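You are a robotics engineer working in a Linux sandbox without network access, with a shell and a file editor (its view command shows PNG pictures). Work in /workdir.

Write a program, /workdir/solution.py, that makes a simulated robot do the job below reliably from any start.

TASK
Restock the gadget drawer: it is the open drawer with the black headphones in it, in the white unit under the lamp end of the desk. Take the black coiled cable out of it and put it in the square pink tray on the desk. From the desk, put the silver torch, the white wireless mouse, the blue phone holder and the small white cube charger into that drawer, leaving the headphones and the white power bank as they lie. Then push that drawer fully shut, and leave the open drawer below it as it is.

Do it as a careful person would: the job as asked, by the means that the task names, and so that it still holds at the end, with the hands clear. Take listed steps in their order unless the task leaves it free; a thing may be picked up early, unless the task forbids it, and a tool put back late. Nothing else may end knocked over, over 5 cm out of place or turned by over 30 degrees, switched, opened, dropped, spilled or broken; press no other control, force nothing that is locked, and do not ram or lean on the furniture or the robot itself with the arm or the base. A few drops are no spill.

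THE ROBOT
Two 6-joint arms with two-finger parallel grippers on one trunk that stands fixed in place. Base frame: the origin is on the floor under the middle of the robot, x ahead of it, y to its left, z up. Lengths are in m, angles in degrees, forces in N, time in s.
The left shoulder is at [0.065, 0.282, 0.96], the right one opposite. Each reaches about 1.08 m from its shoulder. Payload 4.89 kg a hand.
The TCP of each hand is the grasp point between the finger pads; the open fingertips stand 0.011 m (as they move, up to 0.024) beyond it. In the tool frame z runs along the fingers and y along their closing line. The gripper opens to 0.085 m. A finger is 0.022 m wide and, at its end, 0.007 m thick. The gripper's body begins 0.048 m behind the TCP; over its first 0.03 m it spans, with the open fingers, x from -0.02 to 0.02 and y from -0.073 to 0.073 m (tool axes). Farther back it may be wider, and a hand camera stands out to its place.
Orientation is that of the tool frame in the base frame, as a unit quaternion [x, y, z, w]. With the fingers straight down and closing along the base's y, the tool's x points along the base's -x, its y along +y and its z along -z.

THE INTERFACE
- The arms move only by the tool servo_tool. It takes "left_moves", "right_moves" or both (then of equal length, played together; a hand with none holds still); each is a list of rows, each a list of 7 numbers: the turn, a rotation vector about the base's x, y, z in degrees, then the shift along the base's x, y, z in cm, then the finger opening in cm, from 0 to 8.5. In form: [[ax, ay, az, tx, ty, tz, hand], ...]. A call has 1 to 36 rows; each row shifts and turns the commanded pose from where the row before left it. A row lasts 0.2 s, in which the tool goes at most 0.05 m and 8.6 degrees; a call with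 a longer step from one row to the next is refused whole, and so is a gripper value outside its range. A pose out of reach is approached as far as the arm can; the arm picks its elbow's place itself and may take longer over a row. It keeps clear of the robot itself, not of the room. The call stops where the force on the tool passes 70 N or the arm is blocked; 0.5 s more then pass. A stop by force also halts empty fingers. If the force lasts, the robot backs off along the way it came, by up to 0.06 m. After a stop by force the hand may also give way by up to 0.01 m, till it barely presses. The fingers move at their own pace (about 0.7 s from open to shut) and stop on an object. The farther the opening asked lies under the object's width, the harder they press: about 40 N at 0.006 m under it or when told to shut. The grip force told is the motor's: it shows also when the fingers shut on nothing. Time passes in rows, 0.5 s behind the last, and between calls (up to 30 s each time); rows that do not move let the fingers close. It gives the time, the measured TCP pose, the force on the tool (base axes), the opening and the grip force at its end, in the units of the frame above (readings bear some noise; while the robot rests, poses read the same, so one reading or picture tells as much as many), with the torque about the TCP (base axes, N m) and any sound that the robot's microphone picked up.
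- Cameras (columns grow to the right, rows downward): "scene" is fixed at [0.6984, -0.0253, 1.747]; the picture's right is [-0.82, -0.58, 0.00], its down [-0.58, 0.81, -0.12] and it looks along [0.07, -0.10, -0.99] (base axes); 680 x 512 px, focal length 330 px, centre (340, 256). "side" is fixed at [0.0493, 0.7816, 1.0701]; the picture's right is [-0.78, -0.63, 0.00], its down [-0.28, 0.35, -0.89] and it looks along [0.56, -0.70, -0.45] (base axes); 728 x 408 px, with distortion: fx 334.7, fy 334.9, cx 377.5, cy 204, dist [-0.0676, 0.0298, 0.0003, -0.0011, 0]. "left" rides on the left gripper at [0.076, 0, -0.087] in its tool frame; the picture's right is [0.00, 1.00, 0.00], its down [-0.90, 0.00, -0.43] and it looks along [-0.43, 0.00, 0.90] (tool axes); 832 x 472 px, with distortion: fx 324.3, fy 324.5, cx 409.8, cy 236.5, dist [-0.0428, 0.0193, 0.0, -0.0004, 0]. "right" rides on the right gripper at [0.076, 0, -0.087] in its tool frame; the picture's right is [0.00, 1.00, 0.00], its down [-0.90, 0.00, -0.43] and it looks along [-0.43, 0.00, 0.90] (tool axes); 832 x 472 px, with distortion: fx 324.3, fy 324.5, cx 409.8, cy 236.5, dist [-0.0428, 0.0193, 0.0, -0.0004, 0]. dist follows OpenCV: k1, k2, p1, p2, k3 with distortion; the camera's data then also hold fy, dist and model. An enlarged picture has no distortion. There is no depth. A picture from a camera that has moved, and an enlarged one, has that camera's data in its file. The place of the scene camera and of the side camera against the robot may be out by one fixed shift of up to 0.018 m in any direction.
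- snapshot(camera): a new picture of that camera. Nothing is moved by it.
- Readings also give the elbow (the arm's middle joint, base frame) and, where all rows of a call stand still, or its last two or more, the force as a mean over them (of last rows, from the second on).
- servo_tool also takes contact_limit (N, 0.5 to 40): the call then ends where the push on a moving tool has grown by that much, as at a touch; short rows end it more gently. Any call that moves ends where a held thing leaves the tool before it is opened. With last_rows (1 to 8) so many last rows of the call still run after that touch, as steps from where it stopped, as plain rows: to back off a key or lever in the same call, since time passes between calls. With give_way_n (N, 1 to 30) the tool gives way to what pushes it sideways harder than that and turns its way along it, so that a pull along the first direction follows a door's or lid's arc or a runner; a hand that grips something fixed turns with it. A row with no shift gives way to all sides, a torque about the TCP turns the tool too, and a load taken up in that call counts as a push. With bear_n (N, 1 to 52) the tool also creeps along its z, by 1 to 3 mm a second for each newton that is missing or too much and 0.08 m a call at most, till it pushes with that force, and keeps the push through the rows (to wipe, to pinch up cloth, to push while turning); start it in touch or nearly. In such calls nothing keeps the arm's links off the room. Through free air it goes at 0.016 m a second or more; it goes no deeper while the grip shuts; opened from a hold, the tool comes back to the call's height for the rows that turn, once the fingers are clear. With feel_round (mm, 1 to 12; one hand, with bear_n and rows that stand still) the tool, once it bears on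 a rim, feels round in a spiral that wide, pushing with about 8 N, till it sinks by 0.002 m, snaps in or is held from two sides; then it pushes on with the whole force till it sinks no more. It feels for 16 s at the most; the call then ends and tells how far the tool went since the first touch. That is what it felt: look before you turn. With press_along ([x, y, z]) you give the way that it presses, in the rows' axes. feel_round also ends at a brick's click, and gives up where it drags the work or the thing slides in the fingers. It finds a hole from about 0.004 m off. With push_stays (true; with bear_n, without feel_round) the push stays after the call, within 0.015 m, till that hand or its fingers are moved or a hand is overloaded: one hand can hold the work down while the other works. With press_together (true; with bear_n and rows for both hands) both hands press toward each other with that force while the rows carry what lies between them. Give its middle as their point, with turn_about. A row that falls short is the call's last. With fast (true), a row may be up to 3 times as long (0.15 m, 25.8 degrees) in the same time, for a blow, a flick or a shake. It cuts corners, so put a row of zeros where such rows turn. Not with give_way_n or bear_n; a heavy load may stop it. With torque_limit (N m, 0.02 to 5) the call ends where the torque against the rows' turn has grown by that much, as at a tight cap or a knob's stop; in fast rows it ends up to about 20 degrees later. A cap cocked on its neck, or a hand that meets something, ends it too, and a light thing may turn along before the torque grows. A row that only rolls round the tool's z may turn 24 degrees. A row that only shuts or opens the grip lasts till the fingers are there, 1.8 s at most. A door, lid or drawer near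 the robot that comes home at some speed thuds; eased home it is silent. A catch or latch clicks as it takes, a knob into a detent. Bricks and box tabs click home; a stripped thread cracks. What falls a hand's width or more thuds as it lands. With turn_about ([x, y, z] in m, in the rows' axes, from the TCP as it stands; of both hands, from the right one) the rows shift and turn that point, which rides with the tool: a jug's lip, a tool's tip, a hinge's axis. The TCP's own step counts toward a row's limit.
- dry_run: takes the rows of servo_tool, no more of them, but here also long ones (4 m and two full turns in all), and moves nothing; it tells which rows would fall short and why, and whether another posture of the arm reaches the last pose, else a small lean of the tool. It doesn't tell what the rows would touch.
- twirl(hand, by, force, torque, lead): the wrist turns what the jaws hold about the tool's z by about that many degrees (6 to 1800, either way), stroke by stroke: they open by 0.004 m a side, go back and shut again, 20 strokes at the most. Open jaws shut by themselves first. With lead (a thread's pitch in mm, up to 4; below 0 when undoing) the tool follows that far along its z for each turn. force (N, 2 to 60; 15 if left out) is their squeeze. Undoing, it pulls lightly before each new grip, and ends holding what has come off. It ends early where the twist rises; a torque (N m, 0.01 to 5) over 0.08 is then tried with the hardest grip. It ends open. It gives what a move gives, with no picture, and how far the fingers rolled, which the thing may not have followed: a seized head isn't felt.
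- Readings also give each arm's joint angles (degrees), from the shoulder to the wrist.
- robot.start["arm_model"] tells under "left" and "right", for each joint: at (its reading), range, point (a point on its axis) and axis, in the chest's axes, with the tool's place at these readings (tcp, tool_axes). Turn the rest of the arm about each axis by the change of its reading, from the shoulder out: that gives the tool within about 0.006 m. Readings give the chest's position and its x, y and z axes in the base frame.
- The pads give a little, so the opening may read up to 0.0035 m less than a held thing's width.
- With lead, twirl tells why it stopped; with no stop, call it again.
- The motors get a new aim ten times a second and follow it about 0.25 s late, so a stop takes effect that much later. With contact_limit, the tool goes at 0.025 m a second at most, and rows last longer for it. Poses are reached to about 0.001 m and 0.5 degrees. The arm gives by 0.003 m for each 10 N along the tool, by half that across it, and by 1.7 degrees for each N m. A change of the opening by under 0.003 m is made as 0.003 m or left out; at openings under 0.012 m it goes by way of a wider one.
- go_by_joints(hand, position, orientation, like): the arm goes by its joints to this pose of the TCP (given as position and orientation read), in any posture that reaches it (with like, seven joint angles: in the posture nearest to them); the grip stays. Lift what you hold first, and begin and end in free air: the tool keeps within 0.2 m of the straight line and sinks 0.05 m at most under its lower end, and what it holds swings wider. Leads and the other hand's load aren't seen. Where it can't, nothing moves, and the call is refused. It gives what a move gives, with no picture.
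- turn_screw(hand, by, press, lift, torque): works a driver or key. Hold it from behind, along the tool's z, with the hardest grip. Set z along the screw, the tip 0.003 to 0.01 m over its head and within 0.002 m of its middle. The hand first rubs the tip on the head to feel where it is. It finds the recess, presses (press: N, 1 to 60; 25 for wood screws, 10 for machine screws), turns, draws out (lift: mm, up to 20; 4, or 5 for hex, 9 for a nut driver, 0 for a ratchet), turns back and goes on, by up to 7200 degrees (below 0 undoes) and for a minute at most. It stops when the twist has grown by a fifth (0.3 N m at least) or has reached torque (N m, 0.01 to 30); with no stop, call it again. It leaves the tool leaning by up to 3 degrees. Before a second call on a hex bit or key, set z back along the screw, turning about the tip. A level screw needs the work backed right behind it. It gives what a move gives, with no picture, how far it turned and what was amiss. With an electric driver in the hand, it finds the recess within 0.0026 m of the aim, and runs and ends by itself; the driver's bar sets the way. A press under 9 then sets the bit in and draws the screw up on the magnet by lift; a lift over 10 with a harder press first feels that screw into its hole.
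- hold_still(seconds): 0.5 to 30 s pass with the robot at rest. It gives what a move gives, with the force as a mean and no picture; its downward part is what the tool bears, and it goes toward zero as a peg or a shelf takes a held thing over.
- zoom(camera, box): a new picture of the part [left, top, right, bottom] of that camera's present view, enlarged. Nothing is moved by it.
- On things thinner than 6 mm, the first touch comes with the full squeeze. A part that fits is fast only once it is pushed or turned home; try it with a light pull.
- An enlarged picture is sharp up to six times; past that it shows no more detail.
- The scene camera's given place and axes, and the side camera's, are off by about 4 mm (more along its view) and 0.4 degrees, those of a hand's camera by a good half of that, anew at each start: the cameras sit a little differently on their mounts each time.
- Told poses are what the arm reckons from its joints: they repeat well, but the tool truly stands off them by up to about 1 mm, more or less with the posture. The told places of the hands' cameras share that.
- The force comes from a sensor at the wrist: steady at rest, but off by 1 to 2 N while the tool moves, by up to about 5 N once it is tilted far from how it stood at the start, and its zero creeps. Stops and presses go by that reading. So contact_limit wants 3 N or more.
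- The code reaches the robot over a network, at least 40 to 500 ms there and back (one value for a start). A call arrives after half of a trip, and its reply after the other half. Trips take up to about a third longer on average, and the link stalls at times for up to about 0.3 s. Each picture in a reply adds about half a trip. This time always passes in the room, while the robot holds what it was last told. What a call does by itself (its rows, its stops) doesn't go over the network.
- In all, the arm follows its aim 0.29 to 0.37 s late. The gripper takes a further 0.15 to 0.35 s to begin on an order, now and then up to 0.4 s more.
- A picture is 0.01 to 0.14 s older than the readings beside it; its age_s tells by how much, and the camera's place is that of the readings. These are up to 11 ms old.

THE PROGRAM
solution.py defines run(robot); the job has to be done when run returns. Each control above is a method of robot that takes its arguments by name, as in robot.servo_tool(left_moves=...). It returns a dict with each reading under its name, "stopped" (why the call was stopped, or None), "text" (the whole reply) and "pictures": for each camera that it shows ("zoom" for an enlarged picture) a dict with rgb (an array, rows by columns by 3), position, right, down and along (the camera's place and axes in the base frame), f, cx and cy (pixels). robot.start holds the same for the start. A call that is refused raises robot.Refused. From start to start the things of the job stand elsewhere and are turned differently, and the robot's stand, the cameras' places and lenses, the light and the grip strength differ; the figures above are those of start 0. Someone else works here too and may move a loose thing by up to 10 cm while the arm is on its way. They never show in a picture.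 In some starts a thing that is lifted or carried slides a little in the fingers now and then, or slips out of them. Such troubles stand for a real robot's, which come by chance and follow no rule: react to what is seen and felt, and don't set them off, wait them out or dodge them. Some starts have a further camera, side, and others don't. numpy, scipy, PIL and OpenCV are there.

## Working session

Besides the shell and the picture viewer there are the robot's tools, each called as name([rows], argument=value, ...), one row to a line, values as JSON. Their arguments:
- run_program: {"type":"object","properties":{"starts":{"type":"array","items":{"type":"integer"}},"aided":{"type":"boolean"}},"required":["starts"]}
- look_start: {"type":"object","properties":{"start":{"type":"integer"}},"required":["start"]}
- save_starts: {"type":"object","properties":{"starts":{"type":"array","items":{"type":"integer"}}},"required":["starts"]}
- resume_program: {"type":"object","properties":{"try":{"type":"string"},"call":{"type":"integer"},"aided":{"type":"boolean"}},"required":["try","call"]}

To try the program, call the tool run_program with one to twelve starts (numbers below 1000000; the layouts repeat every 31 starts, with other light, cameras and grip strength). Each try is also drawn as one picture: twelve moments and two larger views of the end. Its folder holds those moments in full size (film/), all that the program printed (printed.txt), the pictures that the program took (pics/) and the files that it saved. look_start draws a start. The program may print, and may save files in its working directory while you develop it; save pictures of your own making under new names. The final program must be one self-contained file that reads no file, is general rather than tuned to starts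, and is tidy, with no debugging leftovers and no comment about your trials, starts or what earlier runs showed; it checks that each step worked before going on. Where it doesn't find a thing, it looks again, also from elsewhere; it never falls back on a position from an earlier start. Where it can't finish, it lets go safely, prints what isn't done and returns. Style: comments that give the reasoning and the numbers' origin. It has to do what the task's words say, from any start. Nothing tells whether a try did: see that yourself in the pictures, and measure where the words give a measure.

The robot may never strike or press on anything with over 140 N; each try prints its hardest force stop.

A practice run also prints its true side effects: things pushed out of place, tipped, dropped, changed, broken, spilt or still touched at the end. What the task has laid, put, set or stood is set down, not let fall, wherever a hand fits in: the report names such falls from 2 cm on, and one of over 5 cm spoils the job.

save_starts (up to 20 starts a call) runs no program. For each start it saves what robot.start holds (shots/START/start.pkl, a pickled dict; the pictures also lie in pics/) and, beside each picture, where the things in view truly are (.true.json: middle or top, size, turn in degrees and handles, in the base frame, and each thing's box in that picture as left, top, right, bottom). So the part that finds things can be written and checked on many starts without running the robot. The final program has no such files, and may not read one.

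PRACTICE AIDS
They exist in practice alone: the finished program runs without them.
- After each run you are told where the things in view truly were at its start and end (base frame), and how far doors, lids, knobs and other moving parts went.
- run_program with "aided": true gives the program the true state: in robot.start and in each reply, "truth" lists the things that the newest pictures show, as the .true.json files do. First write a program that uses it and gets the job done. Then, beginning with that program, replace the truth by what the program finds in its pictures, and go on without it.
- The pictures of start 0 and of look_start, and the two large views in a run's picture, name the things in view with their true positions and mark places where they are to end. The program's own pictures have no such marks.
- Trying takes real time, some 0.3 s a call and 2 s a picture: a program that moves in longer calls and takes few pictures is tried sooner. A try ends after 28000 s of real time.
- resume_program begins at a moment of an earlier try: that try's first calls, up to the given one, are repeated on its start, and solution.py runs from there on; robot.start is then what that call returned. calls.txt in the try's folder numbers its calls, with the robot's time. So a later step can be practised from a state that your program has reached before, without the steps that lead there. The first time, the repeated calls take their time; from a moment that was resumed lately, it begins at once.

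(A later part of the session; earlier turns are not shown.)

View /workdir/v/a.png

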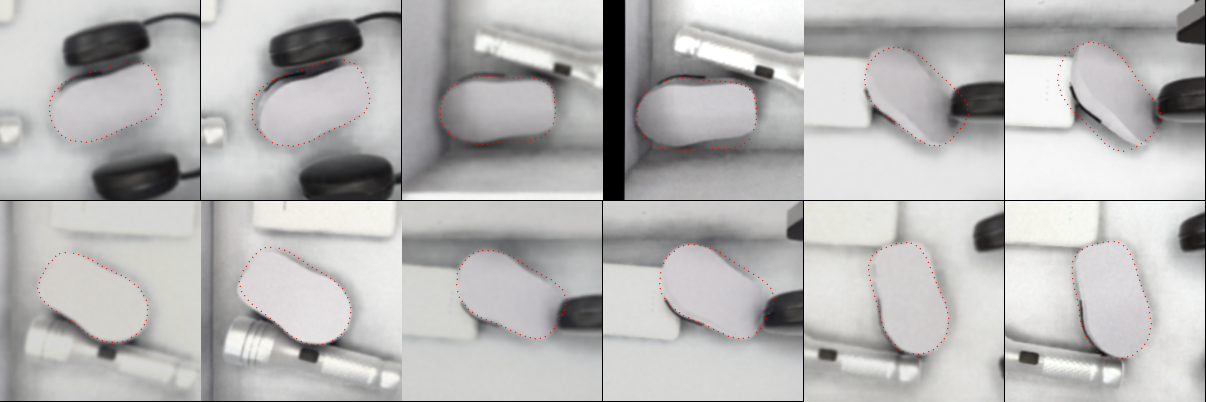

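```bash
cd /workdir; ls; ls dev; wc -l dev/p*.py; cat dev/p4_job.py
```

```text
__pycache__
dev
pics
runs
shots
solution.py
start0
v
aid.py
bak1
bak2
bak3
base_explore.py
bdrop.sh
build.py
cand.py
dict_.py
drop.py
ds.py
ed.py
fz.py
mont.py
p1_core.py
p2a.py
p2a_old.py
p2b.py
p2b_old.py
p2c.py
p3_plan.py
p4_job.py
show.py
sum3.py
summ.py
summ2.py
t1.py
t10.py
t11.py
t12.py
t13.py
t14.py
t15.py
t16.py
t17.py
t18.py
t19.py
t2.py
t20.py
t21.py
t22.py
t23.py
t24.py
t2r.py
t3.py
t4.py
t5.py
t6.py
t6r.py
t7.py
t8.py
t9.py
t9r.py
t_cal.py
t_dbg.py
t_ik.py
t_plan.py
t_push.py
u.py
vt.py
   433 dev/p1_core.py
   347 dev/p2a.py
   247 dev/p2a_old.py
   178 dev/p2b.py
   113 dev/p2b_old.py
   303 dev/p2c.py
   366 dev/p3_plan.py
   412 dev/p4_job.py
  2399 total


# ----------------------------------------------------------------------------------------------
# The job
# ----------------------------------------------------------------------------------------------
TOUCH = 4.0                   # N: over the 1 to 2 N that the wrist sensor is off by in motion
BEAR = 6.0                    # N on top of a thing to drag it: several times the weight of any
ATTEMPTS = 10                 # for each thing; a relay, a slip or a moved thing each use up one
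LOOK_Z = 1.02                 # the fingertips then pass over the bottle, the tallest thing
CARRYING = 0.028              # a row's step with a load: 0.14 m/s, so that nothing swings
FEELING = 0.004               # and where a touch is expected: 0.02 m/s, so that it stops in time
PUSH_Z = 0.385                # the fingertips then meet the drawer's front under its grip notch
SHUT = 0.008                  # a smaller gap is within what the desk's edge may be misjudged by
SQUEEZE = 0.013               # asked under a thing's width: twice what gives the full grip force


class Job:
    def __init__(self, robot):
        self.link = Link(robot)
        self.left, self.right = self.arms = Arm("left", self.link), Arm("right", self.link)
        self.room = Room()
        self.eyes = Eyes(self.link, self.room)
        self.failed_grasps = []
        self.carried = set()
        self.drawer_shut = False

    # Moving ---------------------------------------------------------------------------------
    def travel(self, arm, goal, held=None):
        path = route(arm, self.room, self.room.heights(), arm.stance, goal, held, arm.can_follow)
        if path is None:
            raise Stuck(f"the {arm.name} hand has no clear way")
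        self.move(arm, path[1:], held, CARRYING if held else STRIDE)

    def move(self, arm, path, held=None, step=STRIDE):
        done = arm.follow(path, step)
        self.check_grip(arm, held)
        if not done:
            raise Stuck(f"the {arm.name} hand was stopped on its way")

    def check_grip(self, arm, held):
        if held and not arm.grips():
            raise Stuck(f"the {THINGS[held.name].title} slipped out of the fingers")

    def park(self, arm):
        """Up beside its own shoulder, out of the other arm's way and of everything else."""
        goal = np.array([0.45, 1.3 * arm.shoulder[1], 1.0, 0, 0, 0])
        if np.linalg.norm(arm.stance[:3] - goal[:3]) > 0.01:
            self.travel(arm, goal)

    def make_room_for(self, arm):
        self.park(self.right if arm is self.left else self.left)

    # Looking --------------------------------------------------------------------------------
    def views_from(self, arm, stances):
        """Pictures from those of the stances that the hand can get to."""
        self.make_room_for(arm)
        arm.opening = WIDE_OPEN
        views = []
        for stance in stances:
            try:
                self.travel(arm, arm.within_reach(stance))
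            except Stuck:
                continue
            views.append(self.eyes.look(arm))
        return views

    def find_furniture(self):
        """From high over where the robot faces, so no knowledge of the room is needed."""
        views = []
        for x, y, pitch in [(0.6, 0.25, -22), (0.68, 0.25, 0), (0.62, 0.1, -10), (0.62, 0.4, -10)]:
            self.move(self.left, [np.array([x, y, LOOK_Z, 0, pitch, 0])])
            views.append(self.eyes.look(self.left))
            if len(views) > 1 and self.eyes.find_furniture(views):
                return
        raise Stuck("the desk and its open drawer were not found")

    def over_desk(self, x, y, pitch):
        return np.r_[to_world(self.room.desk, [x, y]), LOOK_Z, self.room.desk[3], pitch, 0]

    def at_drawer(self, x, z, pitch, y=0.0):
        return np.r_[to_world(self.room.drawer, [x, y]), z, self.room.drawer[3], pitch, 0]

    def survey_desk(self, names, turn=0):
        """Six overlapping pictures, at a slant: from straight above, the desk glares.

        Each further turn of a search looks from other places.
        """
        ahead, pitch = [(0.05, 15), (0.12, 5), (-0.02, 25)][turn]
        views = []
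        for arm, places in ((self.left, (0.05, -0.17, -0.38)), (self.right, (-0.3, -0.55, -0.77))):
            views += self.views_from(arm, [self.over_desk(ahead, y, pitch) for y in places])
        if views:
            self.follow_leads(self.eyes.survey_desk(views, names))
            self.eyes.mark_clutter(views)

    def survey_drawer(self, names, turn=0):
        """One picture that holds all of the drawer, and a nearer one of its front half."""
        side = (0, 0.06, -0.06)[turn]
        views = self.views_from(self.left, [self.at_drawer(0.24, 0.72, -22, side),
                                            self.at_drawer(0.22, 0.55, -15, side)])
        if views:
            self.follow_leads(self.eyes.survey_drawer(views, names))

    def follow_leads(self, leads):
        """What lies far off or behind the tray is hard to make out, so a close look decides."""
        for name, lead in leads:
            for arm, stance in lookouts(self.arms, lead, self.room.heights()):
                if name in self.room.poses or any(self.eyes.inspect(name, view, lead)
                                                  for view in self.views_from(arm, [stance])):
                    break

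    def search(self, name, near=None):
        """Looks for a thing thrice over. One that was carried may have fallen on either side."""
        surveys = [self.survey_desk, self.survey_drawer]
        if name not in self.carried:
            surveys = [surveys[name == CABLE]]
        elif near is not None and to_local(self.room.desk, near)[0] < 0:
            surveys.reverse()
        for turn in range(3):
            for survey in surveys:
                if name not in self.room.poses:
                    survey({name}, turn)
            if name in self.room.poses:
                return
            self.eyes.misses.append(name)
        raise Lost(f"the {THINGS[name].title} was not found")

    # Taking and laying ----------------------------------------------------------------------
    def targets(self, arm, name, world):
        """Only the left arm reaches into the drawer; the right one lays things where it can."""
        if arm is self.left:
            return home_poses(name, self.room, world)
        return relay_poses(name, self.room, world, self.right, self.left)

    def carry_plans(self, name, world):
        """Arms and grasps with which the thing can be taken, carried and laid, the best first."""
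        pose, options = self.room.poses[name], []
        # A relay is one more chance to drop the thing, and a second relay seldom gains anything.
        for arm, extra in ((self.left, 0.0), (self.right, 5.0 + 15 * (name in self.room.set_down))):
            if not options or options[0][0] > extra:
                options += [(cost + extra + self.distrust(grasp), arm, grasp, target)
                            for cost, grasp, target
                            in transfers(arm, name, pose, self.targets(arm, name, world), world)]
                options.sort(key=lambda option: option[0])
        for _, arm, grasp, target in options:
            if route(arm, self.room, world, raised(grasp.stance, 0.05),
                     raised(grasp.stances_for(target), ABOVE), grasp):
                yield arm, grasp

    def plan(self, name):
        """The arm and the grasp with which the thing is best carried off or, boxed in, dragged."""
        def cost(plan):
            return plan[1].cost + self.distrust(plan[1])

        # Most clutter is flatter than it is taken to be, and the fingers come down by touch.
        for clutter in (True, False):
            world = self.room.heights(name, clutter)
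            plans = list(itertools.islice(self.carry_plans(name, world), 1))
            if THINGS[name].perch and (not plans or cost(plans[0]) > DRAG):
                plans += [(arm, drag) for arm in self.arms
                          for drag in drags(arm, name, self.room.poses[name], self.room, world)]
            if plans:
                return min(plans, key=cost)
        raise Stuck(f"neither arm can take the {THINGS[name].title} where it lies")

    def distrust(self, grasp):
        """A grasp is noted as failed before it is tried, and struck off when it has worked."""
        return 4.0 * sum(np.linalg.norm(stance[:3] - grasp.stance[:3]) < 0.012
                         and abs(wrap(stance - grasp.stance)[3:]).sum() < 20
                         for stance in self.failed_grasps)

    def approach(self, name):
        """Brings a hand just over the thing, planning anew as long as it is seen elsewhere."""
        arm, grasp = self.plan(name)
        for _ in range(5):
            self.failed_grasps.append(grasp.stance)
            self.make_room_for(arm)
            arm.opening = WIDE_OPEN
            self.travel(arm, backed(grasp.stance, HOVER))
            self.look_again(arm, name)
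            self.failed_grasps.pop()
            came, (arm, grasp) = arm, self.plan(name)
            change = abs(arm.unwound(backed(grasp.stance, HOVER)) - came.stance)
            if arm is came and change[:3].max() < 0.04 and change[3:].max() < 20:
                # A last look from just over it shows whether it has been moved meanwhile.
                arm.opening = grasp.opening
                self.move(arm, [backed(grasp.stance, THINGS[name].height + 0.02)], step=0.03)
                if self.eyes.still_there(name, self.eyes.look(arm)):
                    return arm, grasp
                self.move(arm, [backed(grasp.stance, HOVER)])
        raise Stuck(f"the {THINGS[name].title} is not seen twice in one place")

    def look_again(self, arm, name):
        self.eyes.update(name, self.eyes.look(arm))
        if name not in self.room.poses:
            raise Stuck(f"the {THINGS[name].title} is not where it was")

    def drag(self, arm, perch):
        """Slides a thing along under the fingertips: their rubber grips it better than the desk."""
        self.failed_grasps.append(perch.stance)
        arm.follow([backed(perch.stance, -0.01)], FEELING, contact_limit=TOUCH)
        if abs(arm.stance[2] - perch.stance[2]) > 0.008:
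            raise Stuck(f"the fingers did not come to rest on the {THINGS[perch.name].title}")
        arm.follow([arm.stance], bear_n=BEAR)
        arm.follow([arm.stance + np.r_[perch.drag_to - perch.pose, 0, 0]], FEELING, bear_n=BEAR)
        self.move(arm, [backed(arm.stance, 0.02)], step=0.01)
        self.room.poses[perch.name] = perch.drag_to
        arm.opening = WIDE_OPEN
        self.move(arm, [backed(arm.stance, HOVER - 0.02)])
        self.look_again(arm, perch.name)

    def take(self, arm, grasp):
        name = grasp.name
        self.failed_grasps.append(grasp.stance)
        arm.follow([grasp.stance], FEELING, contact_limit=TOUCH)
        if np.linalg.norm(arm.stance[:3] - grasp.stance[:3]) > 0.005:
            raise Stuck(f"the fingers met something on their way to the {THINGS[name].title}")
        arm.set_opening(grasp.width - SQUEEZE)
        # The pads give by up to 3.5 mm, and a thing gripped a little askew is a little wider.
        if not -0.006 < arm.reading("gripper_width") - grasp.width < 0.005:
            self.eyes.forget(name, mistaken=not arm.grips())
            raise Stuck(f"the fingers did not close on the {THINGS[name].title} as they should")
        self.failed_grasps.pop()
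        self.carried.add(name)
        grasp.stance = arm.stance
        self.eyes.forget(name)
        clear = lifted(arm, grasp, self.room.heights())
        self.move(arm, [clear, raised(clear, 0.024)], grasp, step=0.015)

    def lay(self, arm, held):
        """Sets the held thing down by touch; where it meets something too high, tries beside."""
        blocked, heights, looked = [], [], False
        for _ in range(8):
            world = self.room.heights()
            poses, cost = self.targets(arm, held.name, world)
            for pose in blocked:
                distance = np.linalg.norm(poses[:, :2] - pose[:2], axis=1)
                cost = cost + 6 * (distance < (0.005 if held.name == CABLE else 0.025))
            turn = abs(wrap(held.stances_for(poses)[:, 3] - arm.stance[3]))
            cost = placings(arm, held, (poses, cost + looked * np.minimum(turn / 30, 1.5)), world)
            if not np.isfinite(cost).any():
                break
            target = poses[cost.argmin()]
            stance = held.stances_for(target)
            above = raised(stance, ABOVE)
            change = abs(arm.unwound(above) - arm.stance)
            if not looked or change[:3].max() > 0.04 or change[3:].max() > 20:
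                self.travel(arm, above, held)
                self.eyes.update_held(held, arm.stance, self.eyes.look(arm))
                looked = True
                continue
            self.move(arm, [above, raised(stance, 0.04)], held, step=0.02)
            arm.follow([raised(stance, -0.006)], FEELING, contact_limit=TOUCH)
            self.check_grip(arm, held)
            # An early touch is an obstacle, or the thing has slid down in the fingers. It has slid
            # if no obstacle is that low, or if it touched equally early in another place.
            early = arm.stance[2] - stance[2]
            as_before = any(abs(early - other) < 0.002 for other in heights)
            if early < (0.022 if as_before else 0.013):
                self.release(arm, held, target)
                return
            blocked.append(target)
            heights.append(early)
            looked = False
        raise Stuck(f"no free place was found for the {THINGS[held.name].title}")

    def release(self, arm, held, target):
        """Opens, rises straight out of the thing, and looks whether it lies where it should."""
        stance = arm.stance
        arm.set_opening(arm.reading("gripper_width") + RELEASE)
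        self.room.poses[held.name] = target
        self.room.set_down.add(held.name)
        self.move(arm, [raised(stance, 0.05)], step=0.015)
        self.move(arm, [backed(raised(stance, 0.05), HOVER - 0.04)])
        self.eyes.confirm(held.name, self.eyes.look(arm))

    def let_go(self):
        """Leaves both hands empty and clear; what one still holds is set down under it."""
        for arm in self.arms:
            if arm.grips():
                floor = DESK_Z if to_local(self.room.desk, arm.stance)[0] > 0 else DRAWER_Z
                arm.follow([raised(arm.stance, floor + 0.02 - arm.stance[2])], FEELING,
                           contact_limit=TOUCH)
                arm.set_opening(arm.reading("gripper_width") + RELEASE)
            height = arm.stance[2] - (DESK_Z if arm.stance[2] > DESK_Z else DRAWER_Z)
            if height < 0.1:
                arm.follow([raised(arm.stance, 0.11 - height)], 0.02)

    def is_placed(self, name):
        return self.room.is_home(name) and name in self.room.set_down

    def bring(self, name):
        """Sets a thing down in its place. One that has merely fallen there is taken up again."""
        near, troubles = None, []
        for _ in range(ATTEMPTS):
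            arm = None
            try:
                self.search(name, near)
                if name == CABLE:
                    self.search(TRAY)
                if self.is_placed(name):
                    return
                near = self.room.poses[name]
                arm, grasp = self.approach(name)
                if grasp.drag_to is None:
                    self.take(arm, grasp)
                    self.lay(arm, grasp)
                else:
                    self.drag(arm, grasp)
            except Stuck as trouble:
                print(f"Trouble: {trouble}")
                troubles.append(str(trouble))
                near = near if arm is None else arm.stance
                self.let_go()
                if isinstance(trouble, Lost) or troubles.count(str(trouble)) > 3:
                    return
                self.eyes.forget(name)

    # Shutting the drawer --------------------------------------------------------------------
    def get_before_drawer(self, arm):
        """Brings the shut fingers down between the robot and the drawer's front.

        The wrist has to stay off the robot's own plate, so the hand comes down leaning back.
        """
        at, world = self.at_drawer, self.room.heights()
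        for gap, y, pitch in itertools.product((0.05, 0.04, 0.03), (0, -0.13, -0.19),
                                               (-15, -30, -40)):
            path = [arm.stance, at(0.08, 0.49, pitch, y), at(-gap, 0.47, pitch, y),
                    at(-gap, 0.41, pitch, y), at(-gap - 0.005, PUSH_Z, pitch / 2, y),
                    at(-gap, PUSH_Z, 0)]
            if arm.room(world, sampled(path, 0.004), 0.0)[1].min() > 0.006 and arm.can_follow(path):
                self.move(arm, path[1:], step=0.03)
                return
        raise Stuck("the hand cannot get in front of the drawer")

    def shut_drawer(self):
        arm, at = self.left, self.at_drawer
        shut = to_local(self.room.drawer, self.room.desk)[0] + OVERHANG      # where its face ends
        self.make_room_for(arm)
        arm.opening = 0.0
        self.travel(arm, at(min(0.15, shut - 0.17), 0.53, -15))
        self.get_before_drawer(arm)
        # The side of the fingers pushes until the wrist nears the desk; then the hand leans and
        # their tips do. These stand so far ahead of the TCP:
        side, tips = 0.011, 0.025
        tips_z = PUSH_Z - 0.025
        self.move(arm, [at(0.0, PUSH_Z, 0)], step=FEELING)
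        self.move(arm, [at(shut - 0.15 - side, PUSH_Z, 0)], step=0.01)
        self.move(arm, [at(shut - 0.20, PUSH_Z, 0), at(shut - 0.20, tips_z, 45)], step=0.02)
        self.move(arm, [at(shut - 0.165, tips_z, 45)], step=0.005)
        # Eased home at 6 mm/s, and pressed harder, up to the 40 N that a drawer may take, only if
        # it is felt or seen to stop short of the unit's face.
        for push in (15, 30, 40):
            self.move(arm, [at(shut - tips - 0.03, tips_z, 45)], step=0.01)
            arm.follow([at(shut - tips + 0.02, tips_z, 45)], 0.0012, contact_limit=push)
            felt = shut - tips - to_local(self.room.drawer, arm.stance)[0]
            self.move(arm, [at(shut - 0.16, 0.40, 45), at(shut - 0.19, 0.56, 0)], step=0.03)
            self.drawer_shut = max(felt, self.eyes.drawer_gap(self.eyes.look(arm))) < SHUT
            if self.drawer_shut:
                return
            self.move(arm, [at(shut - 0.16, 0.40, 45)], step=0.03)

    # All of it ------------------------------------------------------------------------------
    def work(self):
        room = self.room
        self.find_furniture()
        for turn in range(2):
            for survey, names in ((self.survey_desk, {TRAY, MUG, BOTTLE, *GADGETS}),
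                                  (self.survey_drawer, {CABLE, HEADPHONES, POWER_BANK})):
                if names - set(room.poses):
                    survey(names - set(room.poses), turn)
        self.bring(CABLE)
        if not self.is_placed(CABLE):
            raise Stuck("the cable has to be in the tray before the drawer is filled")
        for name in GADGETS:
            self.bring(name)
        # A thing that was in the way may be gone by now, and one laid down may have been moved.
        if room.is_home(CABLE):
            y = to_local(room.desk, room.poses[TRAY])[1]
            for view in self.views_from(self.left, [self.over_desk(0.05, y, 15)]):
                self.eyes.confirm(CABLE, view)
        for name in (CABLE, *GADGETS):
            self.bring(name)
        if all(room.is_home(name) for name in (CABLE, *GADGETS)):
            self.shut_drawer()

    def withdraw(self):
        if self.room.desk is not None:
            self.let_go()
            for arm in self.arms:
                self.park(arm)

    def undone(self):
        steps = []
        for name in (CABLE, *GADGETS):
            title, place = THINGS[name].title, "pink tray" if name == CABLE else "drawer"
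            if not self.room.is_home(name):
                steps.append(f"the {title} is not in the {place}")
            elif not self.is_placed(name):
                steps.append(f"the {title} fell into the {place} and was not laid anew")
        return steps + ["the drawer is not shut"] * (not self.drawer_shut)


def run(robot):
    job = Job(robot)
    for step in (job.work, job.withdraw):
        try:
            step()
        except (Stuck, robot.Refused) as trouble:
            print(f"Giving up: {trouble}")
    undone = job.undone()
    print("Not done: " + "; ".join(undone) if undone else "The drawer is restocked and shut.")
```

```bash
cd /workdir; cat dev/p2c.py; cat dev/p2b.py
```

```text
# ----------------------------------------------------------------------------------------------
# Finding things
# ----------------------------------------------------------------------------------------------
STEP = 0.004                  # of the rough search; the soft maps forgive half of it
MOVED = 0.12                  # how far round its last place a thing is sought: 10 cm and a margin
SURE = 0.12                   # likeness over the least that it takes to see a thing in a new place
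LEAD = 0.45                   # share of the least likeness that, from afar, is worth a closer look
FURNITURE_LEAST = 0.3         # the likeness asked of the drawer's walls and of the desk's edge
DRAWER_SIZE = 0.25            # how far the lines that show the drawer reach from its origin
# The plainest things come first: what they explain is not taken for a white thing later.
ON_DESK = (TRAY, MUG, BOTTLE, HOLDER, MOUSE, CABLE, TORCH, CHARGER)
IN_DRAWER = (HEADPHONES, POWER_BANK, CABLE, HOLDER, MOUSE, TORCH, CHARGER)
NOT_BARE = ("dark", "gaudy", "rose", "blue", "green", "busy")     # maps that the desk is low in


def size_of(name):
    return np.linalg.norm(THINGS[name].outline, axis=1).max()


def sheets_round(views, pose, reach, soft=False):
    """Sheets of the surface round a pose, from those views that are near enough to count."""
    distances = [np.linalg.norm(view.position - pose[:3]) for view in views]
    return [Sheet(view, pose[2], pose[:2] - reach, pose[:2] + reach, soft)
            for view, distance in zip(views, distances) if distance < 1.6 * min(distances)]


def places_within(frame, ranges, centre=(0, 0), reach=np.inf):
    """The places of a rough search in the ranges of a frame, or only those near a centre."""
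    low, high = np.transpose(ranges)
    centre = np.clip(centre, low, high)
    bounds = zip(np.maximum(low, centre - reach), np.minimum(high, centre + reach))
    return to_world(frame, grid(*(np.arange(first, last, STEP) for first, last in bounds)))


def fit_near(name, views, pose):
    """The fit of a thing nearest to a pose, and its likeness."""
    reach = size_of(name) + 0.05 + min(THINGS[name].height, 0.1)
    return refined(LOOKS[name].parts, sheets_round(views, pose, reach), pose, size_of(name))


def apart(name, pose, other):
    """The farthest that a point of the thing lies from where it would in the other pose."""
    turn = np.radians(wrap(pose[3] - other[3], LOOKS[name].period))
    return np.linalg.norm(pose[:3] - other[:3]) + abs(turn) * size_of(name)


class Eyes:
    """Takes pictures, and keeps the room up to date with them."""

    def __init__(self, link, room):
        self.link, self.room = link, room
        self.cameras = {}
        self.misses = []          # names of things that were sought in vain
        self.mistakes = []        # (name, pose) where a thing turned out not to be

    def look(self, arm):
        picture = self.link.robot.snapshot(camera=arm.name)["pictures"][arm.name]
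        camera = self.cameras.setdefault(arm.name, Camera(picture))
        opening = arm.reading("gripper_width")
        if opening > WIDE_OPEN - 0.002:
            camera.calibrate(picture)
        return View(camera, picture, opening)

    # The furniture --------------------------------------------------------------------------
    def find_furniture(self, views):
        """Seeks an open drawer anywhere in the left arm's reach, then the desk's edge behind it."""
        area = WALL_Z, (0.05, -0.3), (0.9, 0.8)
        poses = grid(np.arange(0.15, 0.6, 0.005), np.arange(-0.05, 0.55, 0.005), [DRAWER_Z],
                     np.arange(-12, 12.1, 1.5))
        sheets = [Sheet(view, *area, soft=True) for view in views]
        rough = rough_fits(DRAWER_LOOKS, sheets, poses, DRAWER_SIZE, most=12)
        sheets = [Sheet(view, *area) for view in views]
        drawer, rating = max((refined(DRAWER_LOOKS, sheets, pose, DRAWER_SIZE) for pose in rough),
                             key=lambda fit: fit[1])
        # The drawer's runners are 0.42 long. The desk's edge is read to its right, over the floor.
        poses = np.array([np.r_[to_world(drawer, [x, 0]), DESK_Z, drawer[3]]
                          for x in np.arange(0.2, 0.5, 0.001)])
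        sheets = sheets_round(views, poses[len(poses) // 2] - [0, 0.4, 0, 0], 0.35)
        ratings = likeness(DESK_LOOKS, sheets, poses)
        if min(rating, ratings.max()) < FURNITURE_LEAST:
            return False
        self.room.drawer, self.room.desk = drawer, poses[ratings.argmax()]
        return True

    def drawer_gap(self, view):
        """How far the lower edge of the drawer's front is seen to stand out from the unit."""
        gaps = np.arange(-0.02, 0.3, 0.001)
        poses = np.array([np.r_[to_world(self.room.desk, [OVERHANG - gap, 0]), self.room.drawer[2:]]
                          for gap in gaps])
        sheets = sheets_round([view], poses[150], DRAWER_SIZE)
        return gaps[likeness(FRONT_FOOT_LOOKS, sheets, poses).argmax()]

    # One thing ------------------------------------------------------------------------------
    def doubt(self, name):
        """Rates poses down that reach into other things, proved wrong, or are far from the last.

        The first alone rules a pose out; the others only decide between fits that are about equal.
        """
        last = self.room.poses.get(name)
        world = self.room.heights(name, clutter=False)
        outline = along_outline(THINGS[name].outline, 0.02)
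        points = np.vstack([0.85 * outline, 0.4 * outline[::2]])

        def rate(poses):
            under = world.height[world.cells(to_world(poses[:, None], points))]
            total = 0.6 * (abs(under - poses[:, 2:3]) > 0.006).mean(1)
            if last is not None:
                total += 0.08 * (np.linalg.norm(poses[:, :3] - last[:3], axis=1) > 0.025)
            for thing, pose in self.mistakes:
                if thing == name:
                    total += 0.15 * (np.linalg.norm(poses[:, :3] - pose[:3], axis=1) < 0.02)
            return total

        return rate

    def find(self, name, views, sheets, places):
        """The likeliest poses of a thing at any of the places, with their likeness, best first."""
        looks, size, z = LOOKS[name], size_of(name), sheets[0].z
        colour, side, least = looks.hint
        promise = 0
        for sheet in sheets:
            zoom = sheet.altitude / (sheet.altitude - THINGS[name].height / 2)
            hint = sheet.mean_near(colour, side, (as_complex(places) - sheet.nadir) * zoom)
            promise += sheet.vote(as_complex(places)) * (hint - least)
        places = places[promise > 0]
        if not len(places):
            return [(None, 0.0)]
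        # From one turn to the next the thing's ends go 9 mm, about two steps of the search.
        count = 1 + int(np.radians(looks.period) * size / 0.009)
        poses = np.empty((len(places), count, 4), np.float32)
        poses[..., :2], poses[..., 2] = places[:, None], z
        poses[..., 3] = np.linspace(0, looks.period, count, endpoint=False)
        doubt, fits = self.doubt(name), []
        for rough in rough_fits(looks.parts, sheets, poses.reshape(-1, 4), size, looks.period,
                                doubt=doubt):
            rough[2] = z if name == TRAY else self.room.floor_at(rough)
            pose, rating = fit_near(name, views, rough)
            fits.append((pose, rating - doubt(pose[None])[0]))
        return sorted(fits, key=lambda fit: -fit[1])

    def find_near(self, name, view, pose):
        frame, *ranges = self.room.surface(pose[2])
        places = places_within(frame, ranges, to_local(frame, pose), MOVED)
        sheets = sheets_round([view], np.r_[pose[:2], frame[2]], MOVED + 0.13, soft=True)
        return self.find(name, [view], sheets, places)[0]

    def fit_at(self, name, view, pose):
        """The fit nearest to a pose, its likeness, and the share of the thing that is in sight."""
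        outline = at_height(to_world(pose, THINGS[name].outline), pose[2] + THINGS[name].height / 2)
        in_sight, _ = view.masks_at(view.project(outline[None]))
        return (*fit_near(name, [view], pose), in_sight.mean())

    def least(self, name):
        """The likeness asked of a thing. Each time that it is missed, a little less will do."""
        return LOOKS[name].least - 0.04 * min(self.misses.count(name), 3)

    def note(self, name, pose, rating, margin=0.0):
        """Believes a fit if it is good enough, and says whether it was."""
        good = rating >= self.least(name) + margin
        if good:
            self.room.poses[name] = pose
        return good

    def forget(self, name, mistaken=False):
        pose = self.room.poses.pop(name, None)
        self.room.set_down.discard(name)
        if mistaken and pose is not None:
            self.mistakes.append((name, pose))

    def update(self, name, view):
        """Finds a thing anew in a close picture. It may have been moved since the last one.

        A burnt-out picture counts only if it surely shows the thing; else the fingers will tell.
        """
        pose = self.room.poses[name]
        burnt = view.is_burnt_at(pose)
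        if not self.note(name, *self.find_near(name, view, pose), SURE * burnt) and not burnt:
            self.forget(name)
        self.refresh(view, name)

    def inspect(self, name, view, lead):
        """Decides from a close picture whether a lead is the thing. False if it cannot tell."""
        if not self.note(name, *self.find_near(name, view, lead), SURE):
            if view.is_burnt_at(lead):
                return False
            self.mistakes.append((name, lead))
        return True

    def still_there(self, name, view):
        """For a picture from just over the thing, in which the fingers hide some of it."""
        pose = self.room.poses[name]
        fit, rating, _ = self.fit_at(name, view, pose)
        if view.is_burnt_at(pose) and rating < self.least(name) + SURE:
            return True
        return rating > 0.8 * self.least(name) and apart(name, fit, pose) < 0.01

    def confirm(self, name, view):
        """Looks at a thing that was set down.

        The torch and the charger can vanish in the glare of the white floor, and anything can in
        a burnt-out picture. Such a thing was felt to touch down, so it counts as lying there
        unless it is seen elsewhere.
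        """
        self.refresh(view, name)
        pose = self.room.poses[name]
        fit, rating = fit_near(name, [view], pose)
        other, better = self.find_near(name, view, pose)
        if better > max(rating, self.least(name)) + SURE:
            fit, rating = other, better
        may_vanish = name in (TORCH, CHARGER) or view.is_burnt_at(pose)
        if not self.note(name, fit, rating) and not may_vanish:
            self.forget(name)

    def update_held(self, held, stance, view):
        """The cable turns a little in the fingers, and has little room to spare in the tray."""
        pose = held.pose_at(stance)
        if held.name == CABLE:
            # It can only turn about the pinch; without that limit one plug passes for the other.
            play = np.arange(-2, 3) * 0.001
            slips = grid(play, play, [0], np.arange(-18, 19), [0], [0])
            poses = held.pose_at(stance + slips)
            ratings = likeness(LOOKS[CABLE].parts, sheets_round([view], pose, 0.13), poses)
            held.pose, held.stance = poses[np.argmax(ratings - 0.0003 * slips[:, 3] ** 2)], stance
        view.hide(held.name, pose)
        self.refresh(view)

    # All things -----------------------------------------------------------------------------
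    def refresh(self, view, skip=None):
        """Notes which of the things close under the camera have clearly been moved."""
        for name, pose in list(self.room.poses.items()):
            offset = view.position - pose[:3]
            if name in (skip, MUG, BOTTLE) or not np.hypot(*offset[:2]) / 1.2 < offset[2] < 0.45:
                continue
            fit, rating, in_sight = self.fit_at(name, view, pose)
            if in_sight < 0.6:
                continue
            if rating < LOOKS[name].least + SURE:
                other, better = self.find_near(name, view, pose)
                if better > rating + 2 * SURE:
                    fit, rating = other, better
            # A slanted or partial view is less exact than the one that placed the thing.
            if apart(name, fit, pose) > max(0.012 if in_sight > 0.9 else 0.03, size_of(name) / 5):
                self.note(name, fit, rating, SURE)

    def survey(self, views, names, z):
        """Seeks things all over a surface. Returns leads to those that are not surely seen."""
        frame, *ranges = self.room.surface(z)
        places = places_within(frame, ranges)
        sheets = [Sheet(view, z, places.min(0) - 0.08, places.max(0) + 0.14, soft=True)
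                  for view in views]
        leads = []
        for name in names:
            fits = self.find(name, views, sheets, places)
            if name in BYSTANDERS:
                self.note(name, *fits[0])
            elif not self.note(name, *fits[0], SURE):
                poses = [pose for pose, rating in fits if rating > LEAD * LOOKS[name].least]
                leads += [(name, pose) for k, pose in enumerate(poses)
                          if all(np.linalg.norm((pose - other)[:2]) > 0.06 for other in poses[:k])]
        return leads

    def survey_drawer(self, views, names):
        """These views are nearer than the first ones, so they also place the drawer better."""
        room = self.room
        sheet = Sheet(views[0], WALL_Z, room.drawer[:2] - 0.25, room.drawer[:2] + 0.35)
        drawer, rating = refined(DRAWER_LOOKS, [sheet], room.drawer, DRAWER_SIZE)
        if rating > FURNITURE_LEAST + 0.1:
            room.drawer = drawer
        return self.survey(views, [name for name in IN_DRAWER if name in names], DRAWER_Z)

    def survey_desk(self, views, names):
        return self.survey(views, [name for name in ON_DESK if name in names], DESK_Z)

    def mark_clutter(self, views):
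        """Notes whatever else is on the desk, up to a hand's width beyond the arms' reach."""
        cells = HeightMap.ORIGIN + HeightMap.CELL * np.indices(HeightMap.SHAPE).transpose(1, 2, 0)
        x, y = np.moveaxis(to_local(self.room.desk, cells), -1, 0)
        chosen = (x > 0.012) & (x < 0.45) & (y > -1.0) & (y < 0.175)
        cells = cells[chosen]
        places = as_complex(cells)
        votes = marks = 1e-6
        for view in views:
            sheet = Sheet(view, DESK_Z, cells.min(0) - 0.03, cells.max(0) + 0.03)
            covered = np.zeros_like(sheet.seen)
            for name, pose in self.room.poses.items():
                if pose[2] >= DESK_Z:
                    sheet.cover(covered, to_world(pose, THINGS[name].outline), THINGS[name].height)
            free = np.float32(1) - cv2.dilate(covered, np.ones((15, 15)))
            odd = np.max([sheet.maps[name] for name in NOT_BARE], 0)
            sheet.keep("free", free)
            sheet.keep("odd", free * (odd - np.float32(sheet.ZERO)) / sheet.ONE)
            lifted = (places - sheet.nadir) * sheet.altitude / (sheet.altitude - 0.008)
            votes += sheet.vote(places) * sheet.mean_near("free", 0.003, lifted)
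            marks += sheet.vote(places) * sheet.mean_near("odd", 0.003, lifted)
        mask = np.zeros(HeightMap.SHAPE, np.uint8)
        mask[chosen] = marks > 0.6 * votes + 1e-5
        # Closing fills a white pen between its edges; opening drops the mere outline of a flat mat.
        for operation, width in ((cv2.MORPH_CLOSE, 11), (cv2.MORPH_OPEN, 7)):
            disc = cv2.getStructuringElement(cv2.MORPH_ELLIPSE, (width, width))
            mask = cv2.morphologyEx(mask, operation, disc)
        self.room.clutter = mask > 0


# ----------------------------------------------------------------------------------------------
# How things look. Places are measured on the things. The weights of what speaks for a thing add
# up to about 1, and are largest for what nothing else in the room has; a negative weight marks
# what it must not show. The part that sifts best comes first.
# ----------------------------------------------------------------------------------------------
def line(corners, spacing):
    """Points along a line of (x, y, height) corners."""
    corners = np.array(corners, float)
    length = np.r_[0, np.cumsum(np.linalg.norm(np.diff(corners, axis=0), axis=1))]
    at = np.linspace(0, length[-1], 2 + int(length[-1] / spacing))
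    return np.stack([np.interp(at, length, column) for column in corners.T], -1)


def dots_round(outline, spacing, height):
    return at_height(along_outline(outline, spacing), height)


def both_sides(points):
    return np.vstack([points, np.array(points) * [1, -1, 1]])


def loop(corners):
    return [np.vstack([corners, corners[:1]])]


def flanks(left):
    """The two sides of a thing, from the left one listed from back to front."""
    return np.split(mirrored(left), 2)


def upright(low, high):
    return [(0, low), (0, high)]


def round_bar(radius, axis):
    return [(radius * (1 - np.cos(a)), axis + radius * np.sin(a)) for a in np.radians([-35, 0, 35])]


@dataclass
class Looks:
    """How a thing appears."""
    parts: list
    hint: tuple               # (map, side of a square, least mean): where it is worth seeking
    least: float              # likeness from which it counts as seen: half that of a clear view
    period: float = 360.0     # it looks the same after this turn


CABLE_PLUGS = (loop(rectangle(0.031, 0.055, 0.0055, 0.0175))
               + loop(rectangle(0.031, 0.055, -0.0165, -0.0085)))
TORCH_BODY = flanks([(-0.078, 0.0148), (0.020, 0.0148)])
TORCH_HEAD = flanks([(0.024, 0.015), (0.044, 0.022), (0.078, 0.022)])
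TORCH_RIBS = [[(x, -0.011), (x, 0.011)] for x in (0.048, 0.053, 0.059, 0.064)]
TORCH_GROOVES = both_sides([(x, y, z) for x in (0.050, 0.056, 0.062)
                            for y, z in [(0.004, 0.044), (0.012, 0.041)]])
TORCH_SHADOW = both_sides(line([(-0.075, 0.017, 0.016), (0.02, 0.017, 0.02)], 0.02))
TORCH_BACK = [(-0.075, 0, 0.030), (-0.045, 0, 0.031), (-0.015, 0, 0.033), (0.024, 0, 0.036),
              (0.038, 0, 0.041)]
MOUSE_BASE = mirrored([[-0.053, 0.006], [-0.048, 0.018], [-0.042, 0.024], [-0.030, 0.030],
                       [-0.015, 0.032], [0.006, 0.030], [0.030, 0.029], [0.042, 0.026],
                       [0.050, 0.019], [0.053, 0.008]])
MOUSE_SIDE_SEAMS = both_sides(np.vstack([
    line([(-0.034, 0.0255, 0.020), (-0.018, 0.0285, 0.023), (0.007, 0.026, 0.022)], 0.008),
    line([(-0.043, 0.003, 0.022), (-0.041, 0.010, 0.022), (-0.030, 0.020, 0.026)], 0.008),
    line([(0.013, 0.0225, 0.024), (0.036, 0.022, 0.018)], 0.008)]))
MOUSE_KEY_SEAMS = both_sides(line([(-0.005, 0.001, 0.034), (0.0, 0.0045, 0.034),
                                   (0.018, 0.0065, 0.030), (0.036, 0.0055, 0.022)], 0.008))
MOUSE_WHEEL_SLOT = [(0.004, 0, 0.034), (0.010, 0, 0.032), (0.023, 0, 0.030), (0.032, 0, 0.026),
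                    (0.040, 0, 0.021), (0.048, 0, 0.016)]
MOUSE_SHELL = both_sides(line([(-0.034, 0.005, 0.030), (-0.018, 0.010, 0.034),
                               (0.0, 0.014, 0.031), (0.040, 0.014, 0.019)], 0.01))
CHARGER_BODY = loop(rectangle(-0.008, 0.022, -0.014, 0.014))
CHARGER_TOP = grid([-0.002, 0.016], [-0.008, 0.008], [0.026])
CUPS_OUTSIDE = flanks([(-0.085, 0.081), (-0.025, 0.083)])
CUPS_INSIDE = [side[::-1] for side in flanks([(-0.085, 0.050), (-0.025, 0.051)])]
CUPS_ENDS = [[(-0.092, 0.072), (-0.092, 0.054)], [(-0.092, -0.054), (-0.092, -0.072)]]
HEADBAND = both_sides([(0.0, 0.074, 0.036), (0.045, 0.052, 0.036), (0.07, 0.015, 0.036)])

LOOKS = {
    CABLE: Looks([
        Rim(loop(circle(COIL_X, 0, COIL_OUTER, 32)), upright(0.003, 0.011), "darker", 0.3, 0.007),
        Rim(loop(circle(COIL_X, 0, COIL_INNER, 32)[::-1]), upright(0.003, 0.011), "darker", 0.25,
            0.007),
        Rim(CABLE_PLUGS, upright(0.002, 0.008), "darker", 0.3, 0.006),
        Marks(at_height(circle(COIL_X, 0, 0.030, 8), 0.008), "dark", 0.1),
        Marks(grid([0.037, 0.049], [0.0115, -0.0125], [0.006]), "dark", 0.15)],
        ("dark", 0.04, 0.06), 0.33),
    # Silver on a glaring desk may be the brighter or the darker. The grooves round the torch's
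    # head show in any light, and unlike its black button however it has rolled.
    TORCH: Looks([
        Rim(TORCH_BODY, round_bar(0.0148, 0.0175), "edge", 0.15, 0.008),
        Rim(TORCH_HEAD, round_bar(0.02, 0.022), "edge", 0.25, 0.008),
        Rim(TORCH_HEAD, round_bar(0.02, 0.022), "brighter", 0.15, 0.008),
        Rim([[(-0.081, 0.008), (-0.081, -0.008)]], upright(0.004, 0.027), "edge", 0.15),
        Rim([[(0.080, -0.01), (0.080, 0.01)]], upright(0.004, 0.043), "edge", 0.1),
        Rim(TORCH_RIBS, [(0, 0.042)], "edge", 0.15, 0.007),
        Marks(TORCH_GROOVES, "groove", 0.3),
        Marks(TORCH_SHADOW, "glow", -0.15),
        Rim(loop(rectangle(-0.003, 0.016, -0.001, 0.010)), [(0, 0.035)], "darker", 0.1),
        Marks(grid([0.002, 0.011], [0.002, 0.007], [0.035]), "dark", 0.1),
        Marks(TORCH_BACK, "tint", -0.5),
        Marks(TORCH_BACK, "dark", -0.2)],
        ("busy", 0.04, 0.1), 0.34),
    # White on white, the mouse is known by the dark seams of its shell.
    MOUSE: Looks([
        Rim(loop(MOUSE_BASE), [(0, 0.004), (0, 0.010), (0.006, 0.022)], "brighter", 0.2, 0.007),
        Marks(MOUSE_SIDE_SEAMS, "seam", 0.4),
        Marks(MOUSE_KEY_SEAMS, "seam", 0.25),
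        Marks(MOUSE_WHEEL_SLOT, "seam", 0.25),
        Marks(MOUSE_SHELL, "seam", -0.6),
        Marks(MOUSE_SHELL, "dark", -1.0),
        Marks(MOUSE_SHELL[::3], "tint", -0.6)],
        ("seam", 0.04, 0.08), 0.36),
    HOLDER: Looks([
        Rim(loop(THINGS[HOLDER].outline), upright(0, 0.023), "cooler", 0.7),
        Marks(grid([-0.018, 0, 0.018], [-0.012, 0.012], [0.012]), "blue", 0.3)],
        ("blue", 0.02, 0.4), 0.3, 180),
    # In a shadow the charger's sides are as dull as the desk, but its plain top still stands out.
    # Its two prongs glint and the gap between them does not. Prongs that point away are hidden
    # behind the bright body, so brightness there speaks for them too.
    CHARGER: Looks([
        Marks(grid([-0.004, 0.018], [-0.010, 0.010], [0.026]), "glow", 0.14),
        Rim(CHARGER_BODY, upright(0.002, 0.024), "edge", 0.38, 0.003),
        Marks(grid([-0.015, -0.019], [-0.0063, 0.0063], [0.014]), "busy", 0.14),
        Marks(grid([-0.015, -0.018, -0.021], [-0.0063, 0.0063], [0.014]), "glint", 0.31),
        Marks(grid([-0.015, -0.018, -0.021], [0], [0.014]), "glint", -0.3),
        Marks(grid([-0.013, -0.017], [0], [0.013]), "glow", 0.035),
        Rim(CHARGER_BODY, upright(0.002, 0.024), "brighter", 0.1, 0.003),
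        Rim(CHARGER_BODY, [(0, 0.025)], "brighter", 0.12, 0.003),
        Marks(dots_round(rectangle(-0.013, 0.027, -0.019, 0.019), 0.012, 0.012), "glow", -0.15),
        Marks(grid([0.001, 0.007, 0.013], [-0.006, 0, 0.006], [0.026]), "busy", -0.07),
        Marks(CHARGER_TOP, "tint", -0.5),
        Marks(CHARGER_TOP, "dark", -0.5),
        Marks(CHARGER_TOP, "seam", -0.2)],
        ("busy", 0.05, 0.05), 0.38),
    TRAY: Looks([
        Rim(loop(THINGS[TRAY].outline), [(0.004, 0), (0, TRAY_HEIGHT)], "warmer", 0.8, 0.008),
        Marks(dots_round(THINGS[TRAY].outline * 0.85, 0.04, 0.015), "pink", 0.2)],
        ("pink", 0.11, 0.5), 0.4, 180),
    # The power bank is a plain bright slab with a shadow all round.
    POWER_BANK: Looks([
        Rim(loop(THINGS[POWER_BANK].outline), upright(0.003, 0.013), "brighter", 0.5, 0.007),
        Marks(dots_round(rectangle(-0.072, 0.072, -0.036, 0.036), 0.012, 0.006), "glow", -0.4),
        Marks(dots_round(rectangle(-0.065, 0.065, -0.029, 0.029), 0.02, 0.015), "glow", 0.2),
        Marks(grid([-0.03, 0, 0.03], [-0.02, 0.02], [0.016]), "busy", -0.3)],
        ("seen", 0.09, 0.3), 0.4, 180),
    HEADPHONES: Looks([
        Rim(CUPS_OUTSIDE, upright(0.02, 0.055), "darker", 0.25, 0.01),
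        Rim(CUPS_INSIDE, upright(0.015, 0.06), "darker", 0.25, 0.01),
        Rim(CUPS_ENDS, round_bar(0.036, 0.036), "darker", 0.15),
        Marks(both_sides(grid([-0.075, -0.035], [0.066], [0.04])), "dark", 0.2),
        Marks(HEADBAND, "dark", 0.2),
        Marks(grid([-0.07, -0.03], [-0.02, 0.02], [0.03]), "dark", -0.4)],
        ("dark", 0.16, 0.12), 0.4),
    # These two are round, and only ever seen from the robot's side. The bottle is clear but for
    # its green label, whose lower edge tells where it stands.
    MUG: Looks([
        Rim([circle(0, 0, 0.039)[3:14]], [(0.008, 0), (0, 0.095)], "warmer", 0.6),
        Marks(grid([-0.03], [-0.015, 0.015], [0.01, 0.045, 0.08]), "rose", 0.4)],
        ("rose", 0.05, 0.5), 0.4, 1),
    BOTTLE: Looks([
        Marks(at_height(circle(0, 0, 0.032, 24)[8:17], 0.072), "green", 1.0),
        Marks(at_height(circle(0, 0, 0.032, 24)[9:16], 0.056), "green", -0.5)],
        ("green", 0.08, 0.01), 0.3, 1),
}

# The furniture is whiter and cooler than the brown floor beside it. The drawer shows by the tops
# of its side walls, which end at its front, and by that front's top on both sides of the notch.
WALL_TOP = [(0, WALL_Z - DRAWER_Z)]
DRAWER_LOOKS = [
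    part for change in ("brighter", "cooler") for part in (
        Rim(flanks([(0.02, OUTER_HALF), (0.26, OUTER_HALF)]), WALL_TOP, change, 0.3, 0.02),
        Rim(flanks([(-0.07, OUTER_HALF), (-0.01, OUTER_HALF)]), WALL_TOP, change, -0.15, 0.015),
        Rim([[(0, 0.15), (0, 0.08)], [(0, -0.08), (0, -0.15)]], [(0, 0.138)], change, 0.2, 0.01))]
DESK_LOOKS = [Rim([[(0, -0.25), (0, -0.6)]], upright(-0.03, 0), change, 0.5, 0.01)
              for change in ("brighter", "cooler")]
FRONT_FOOT_LOOKS = [Rim([[(0, 0.13), (0, -0.13)]], [(0, -0.007)], "brighter", 1.0)]
```

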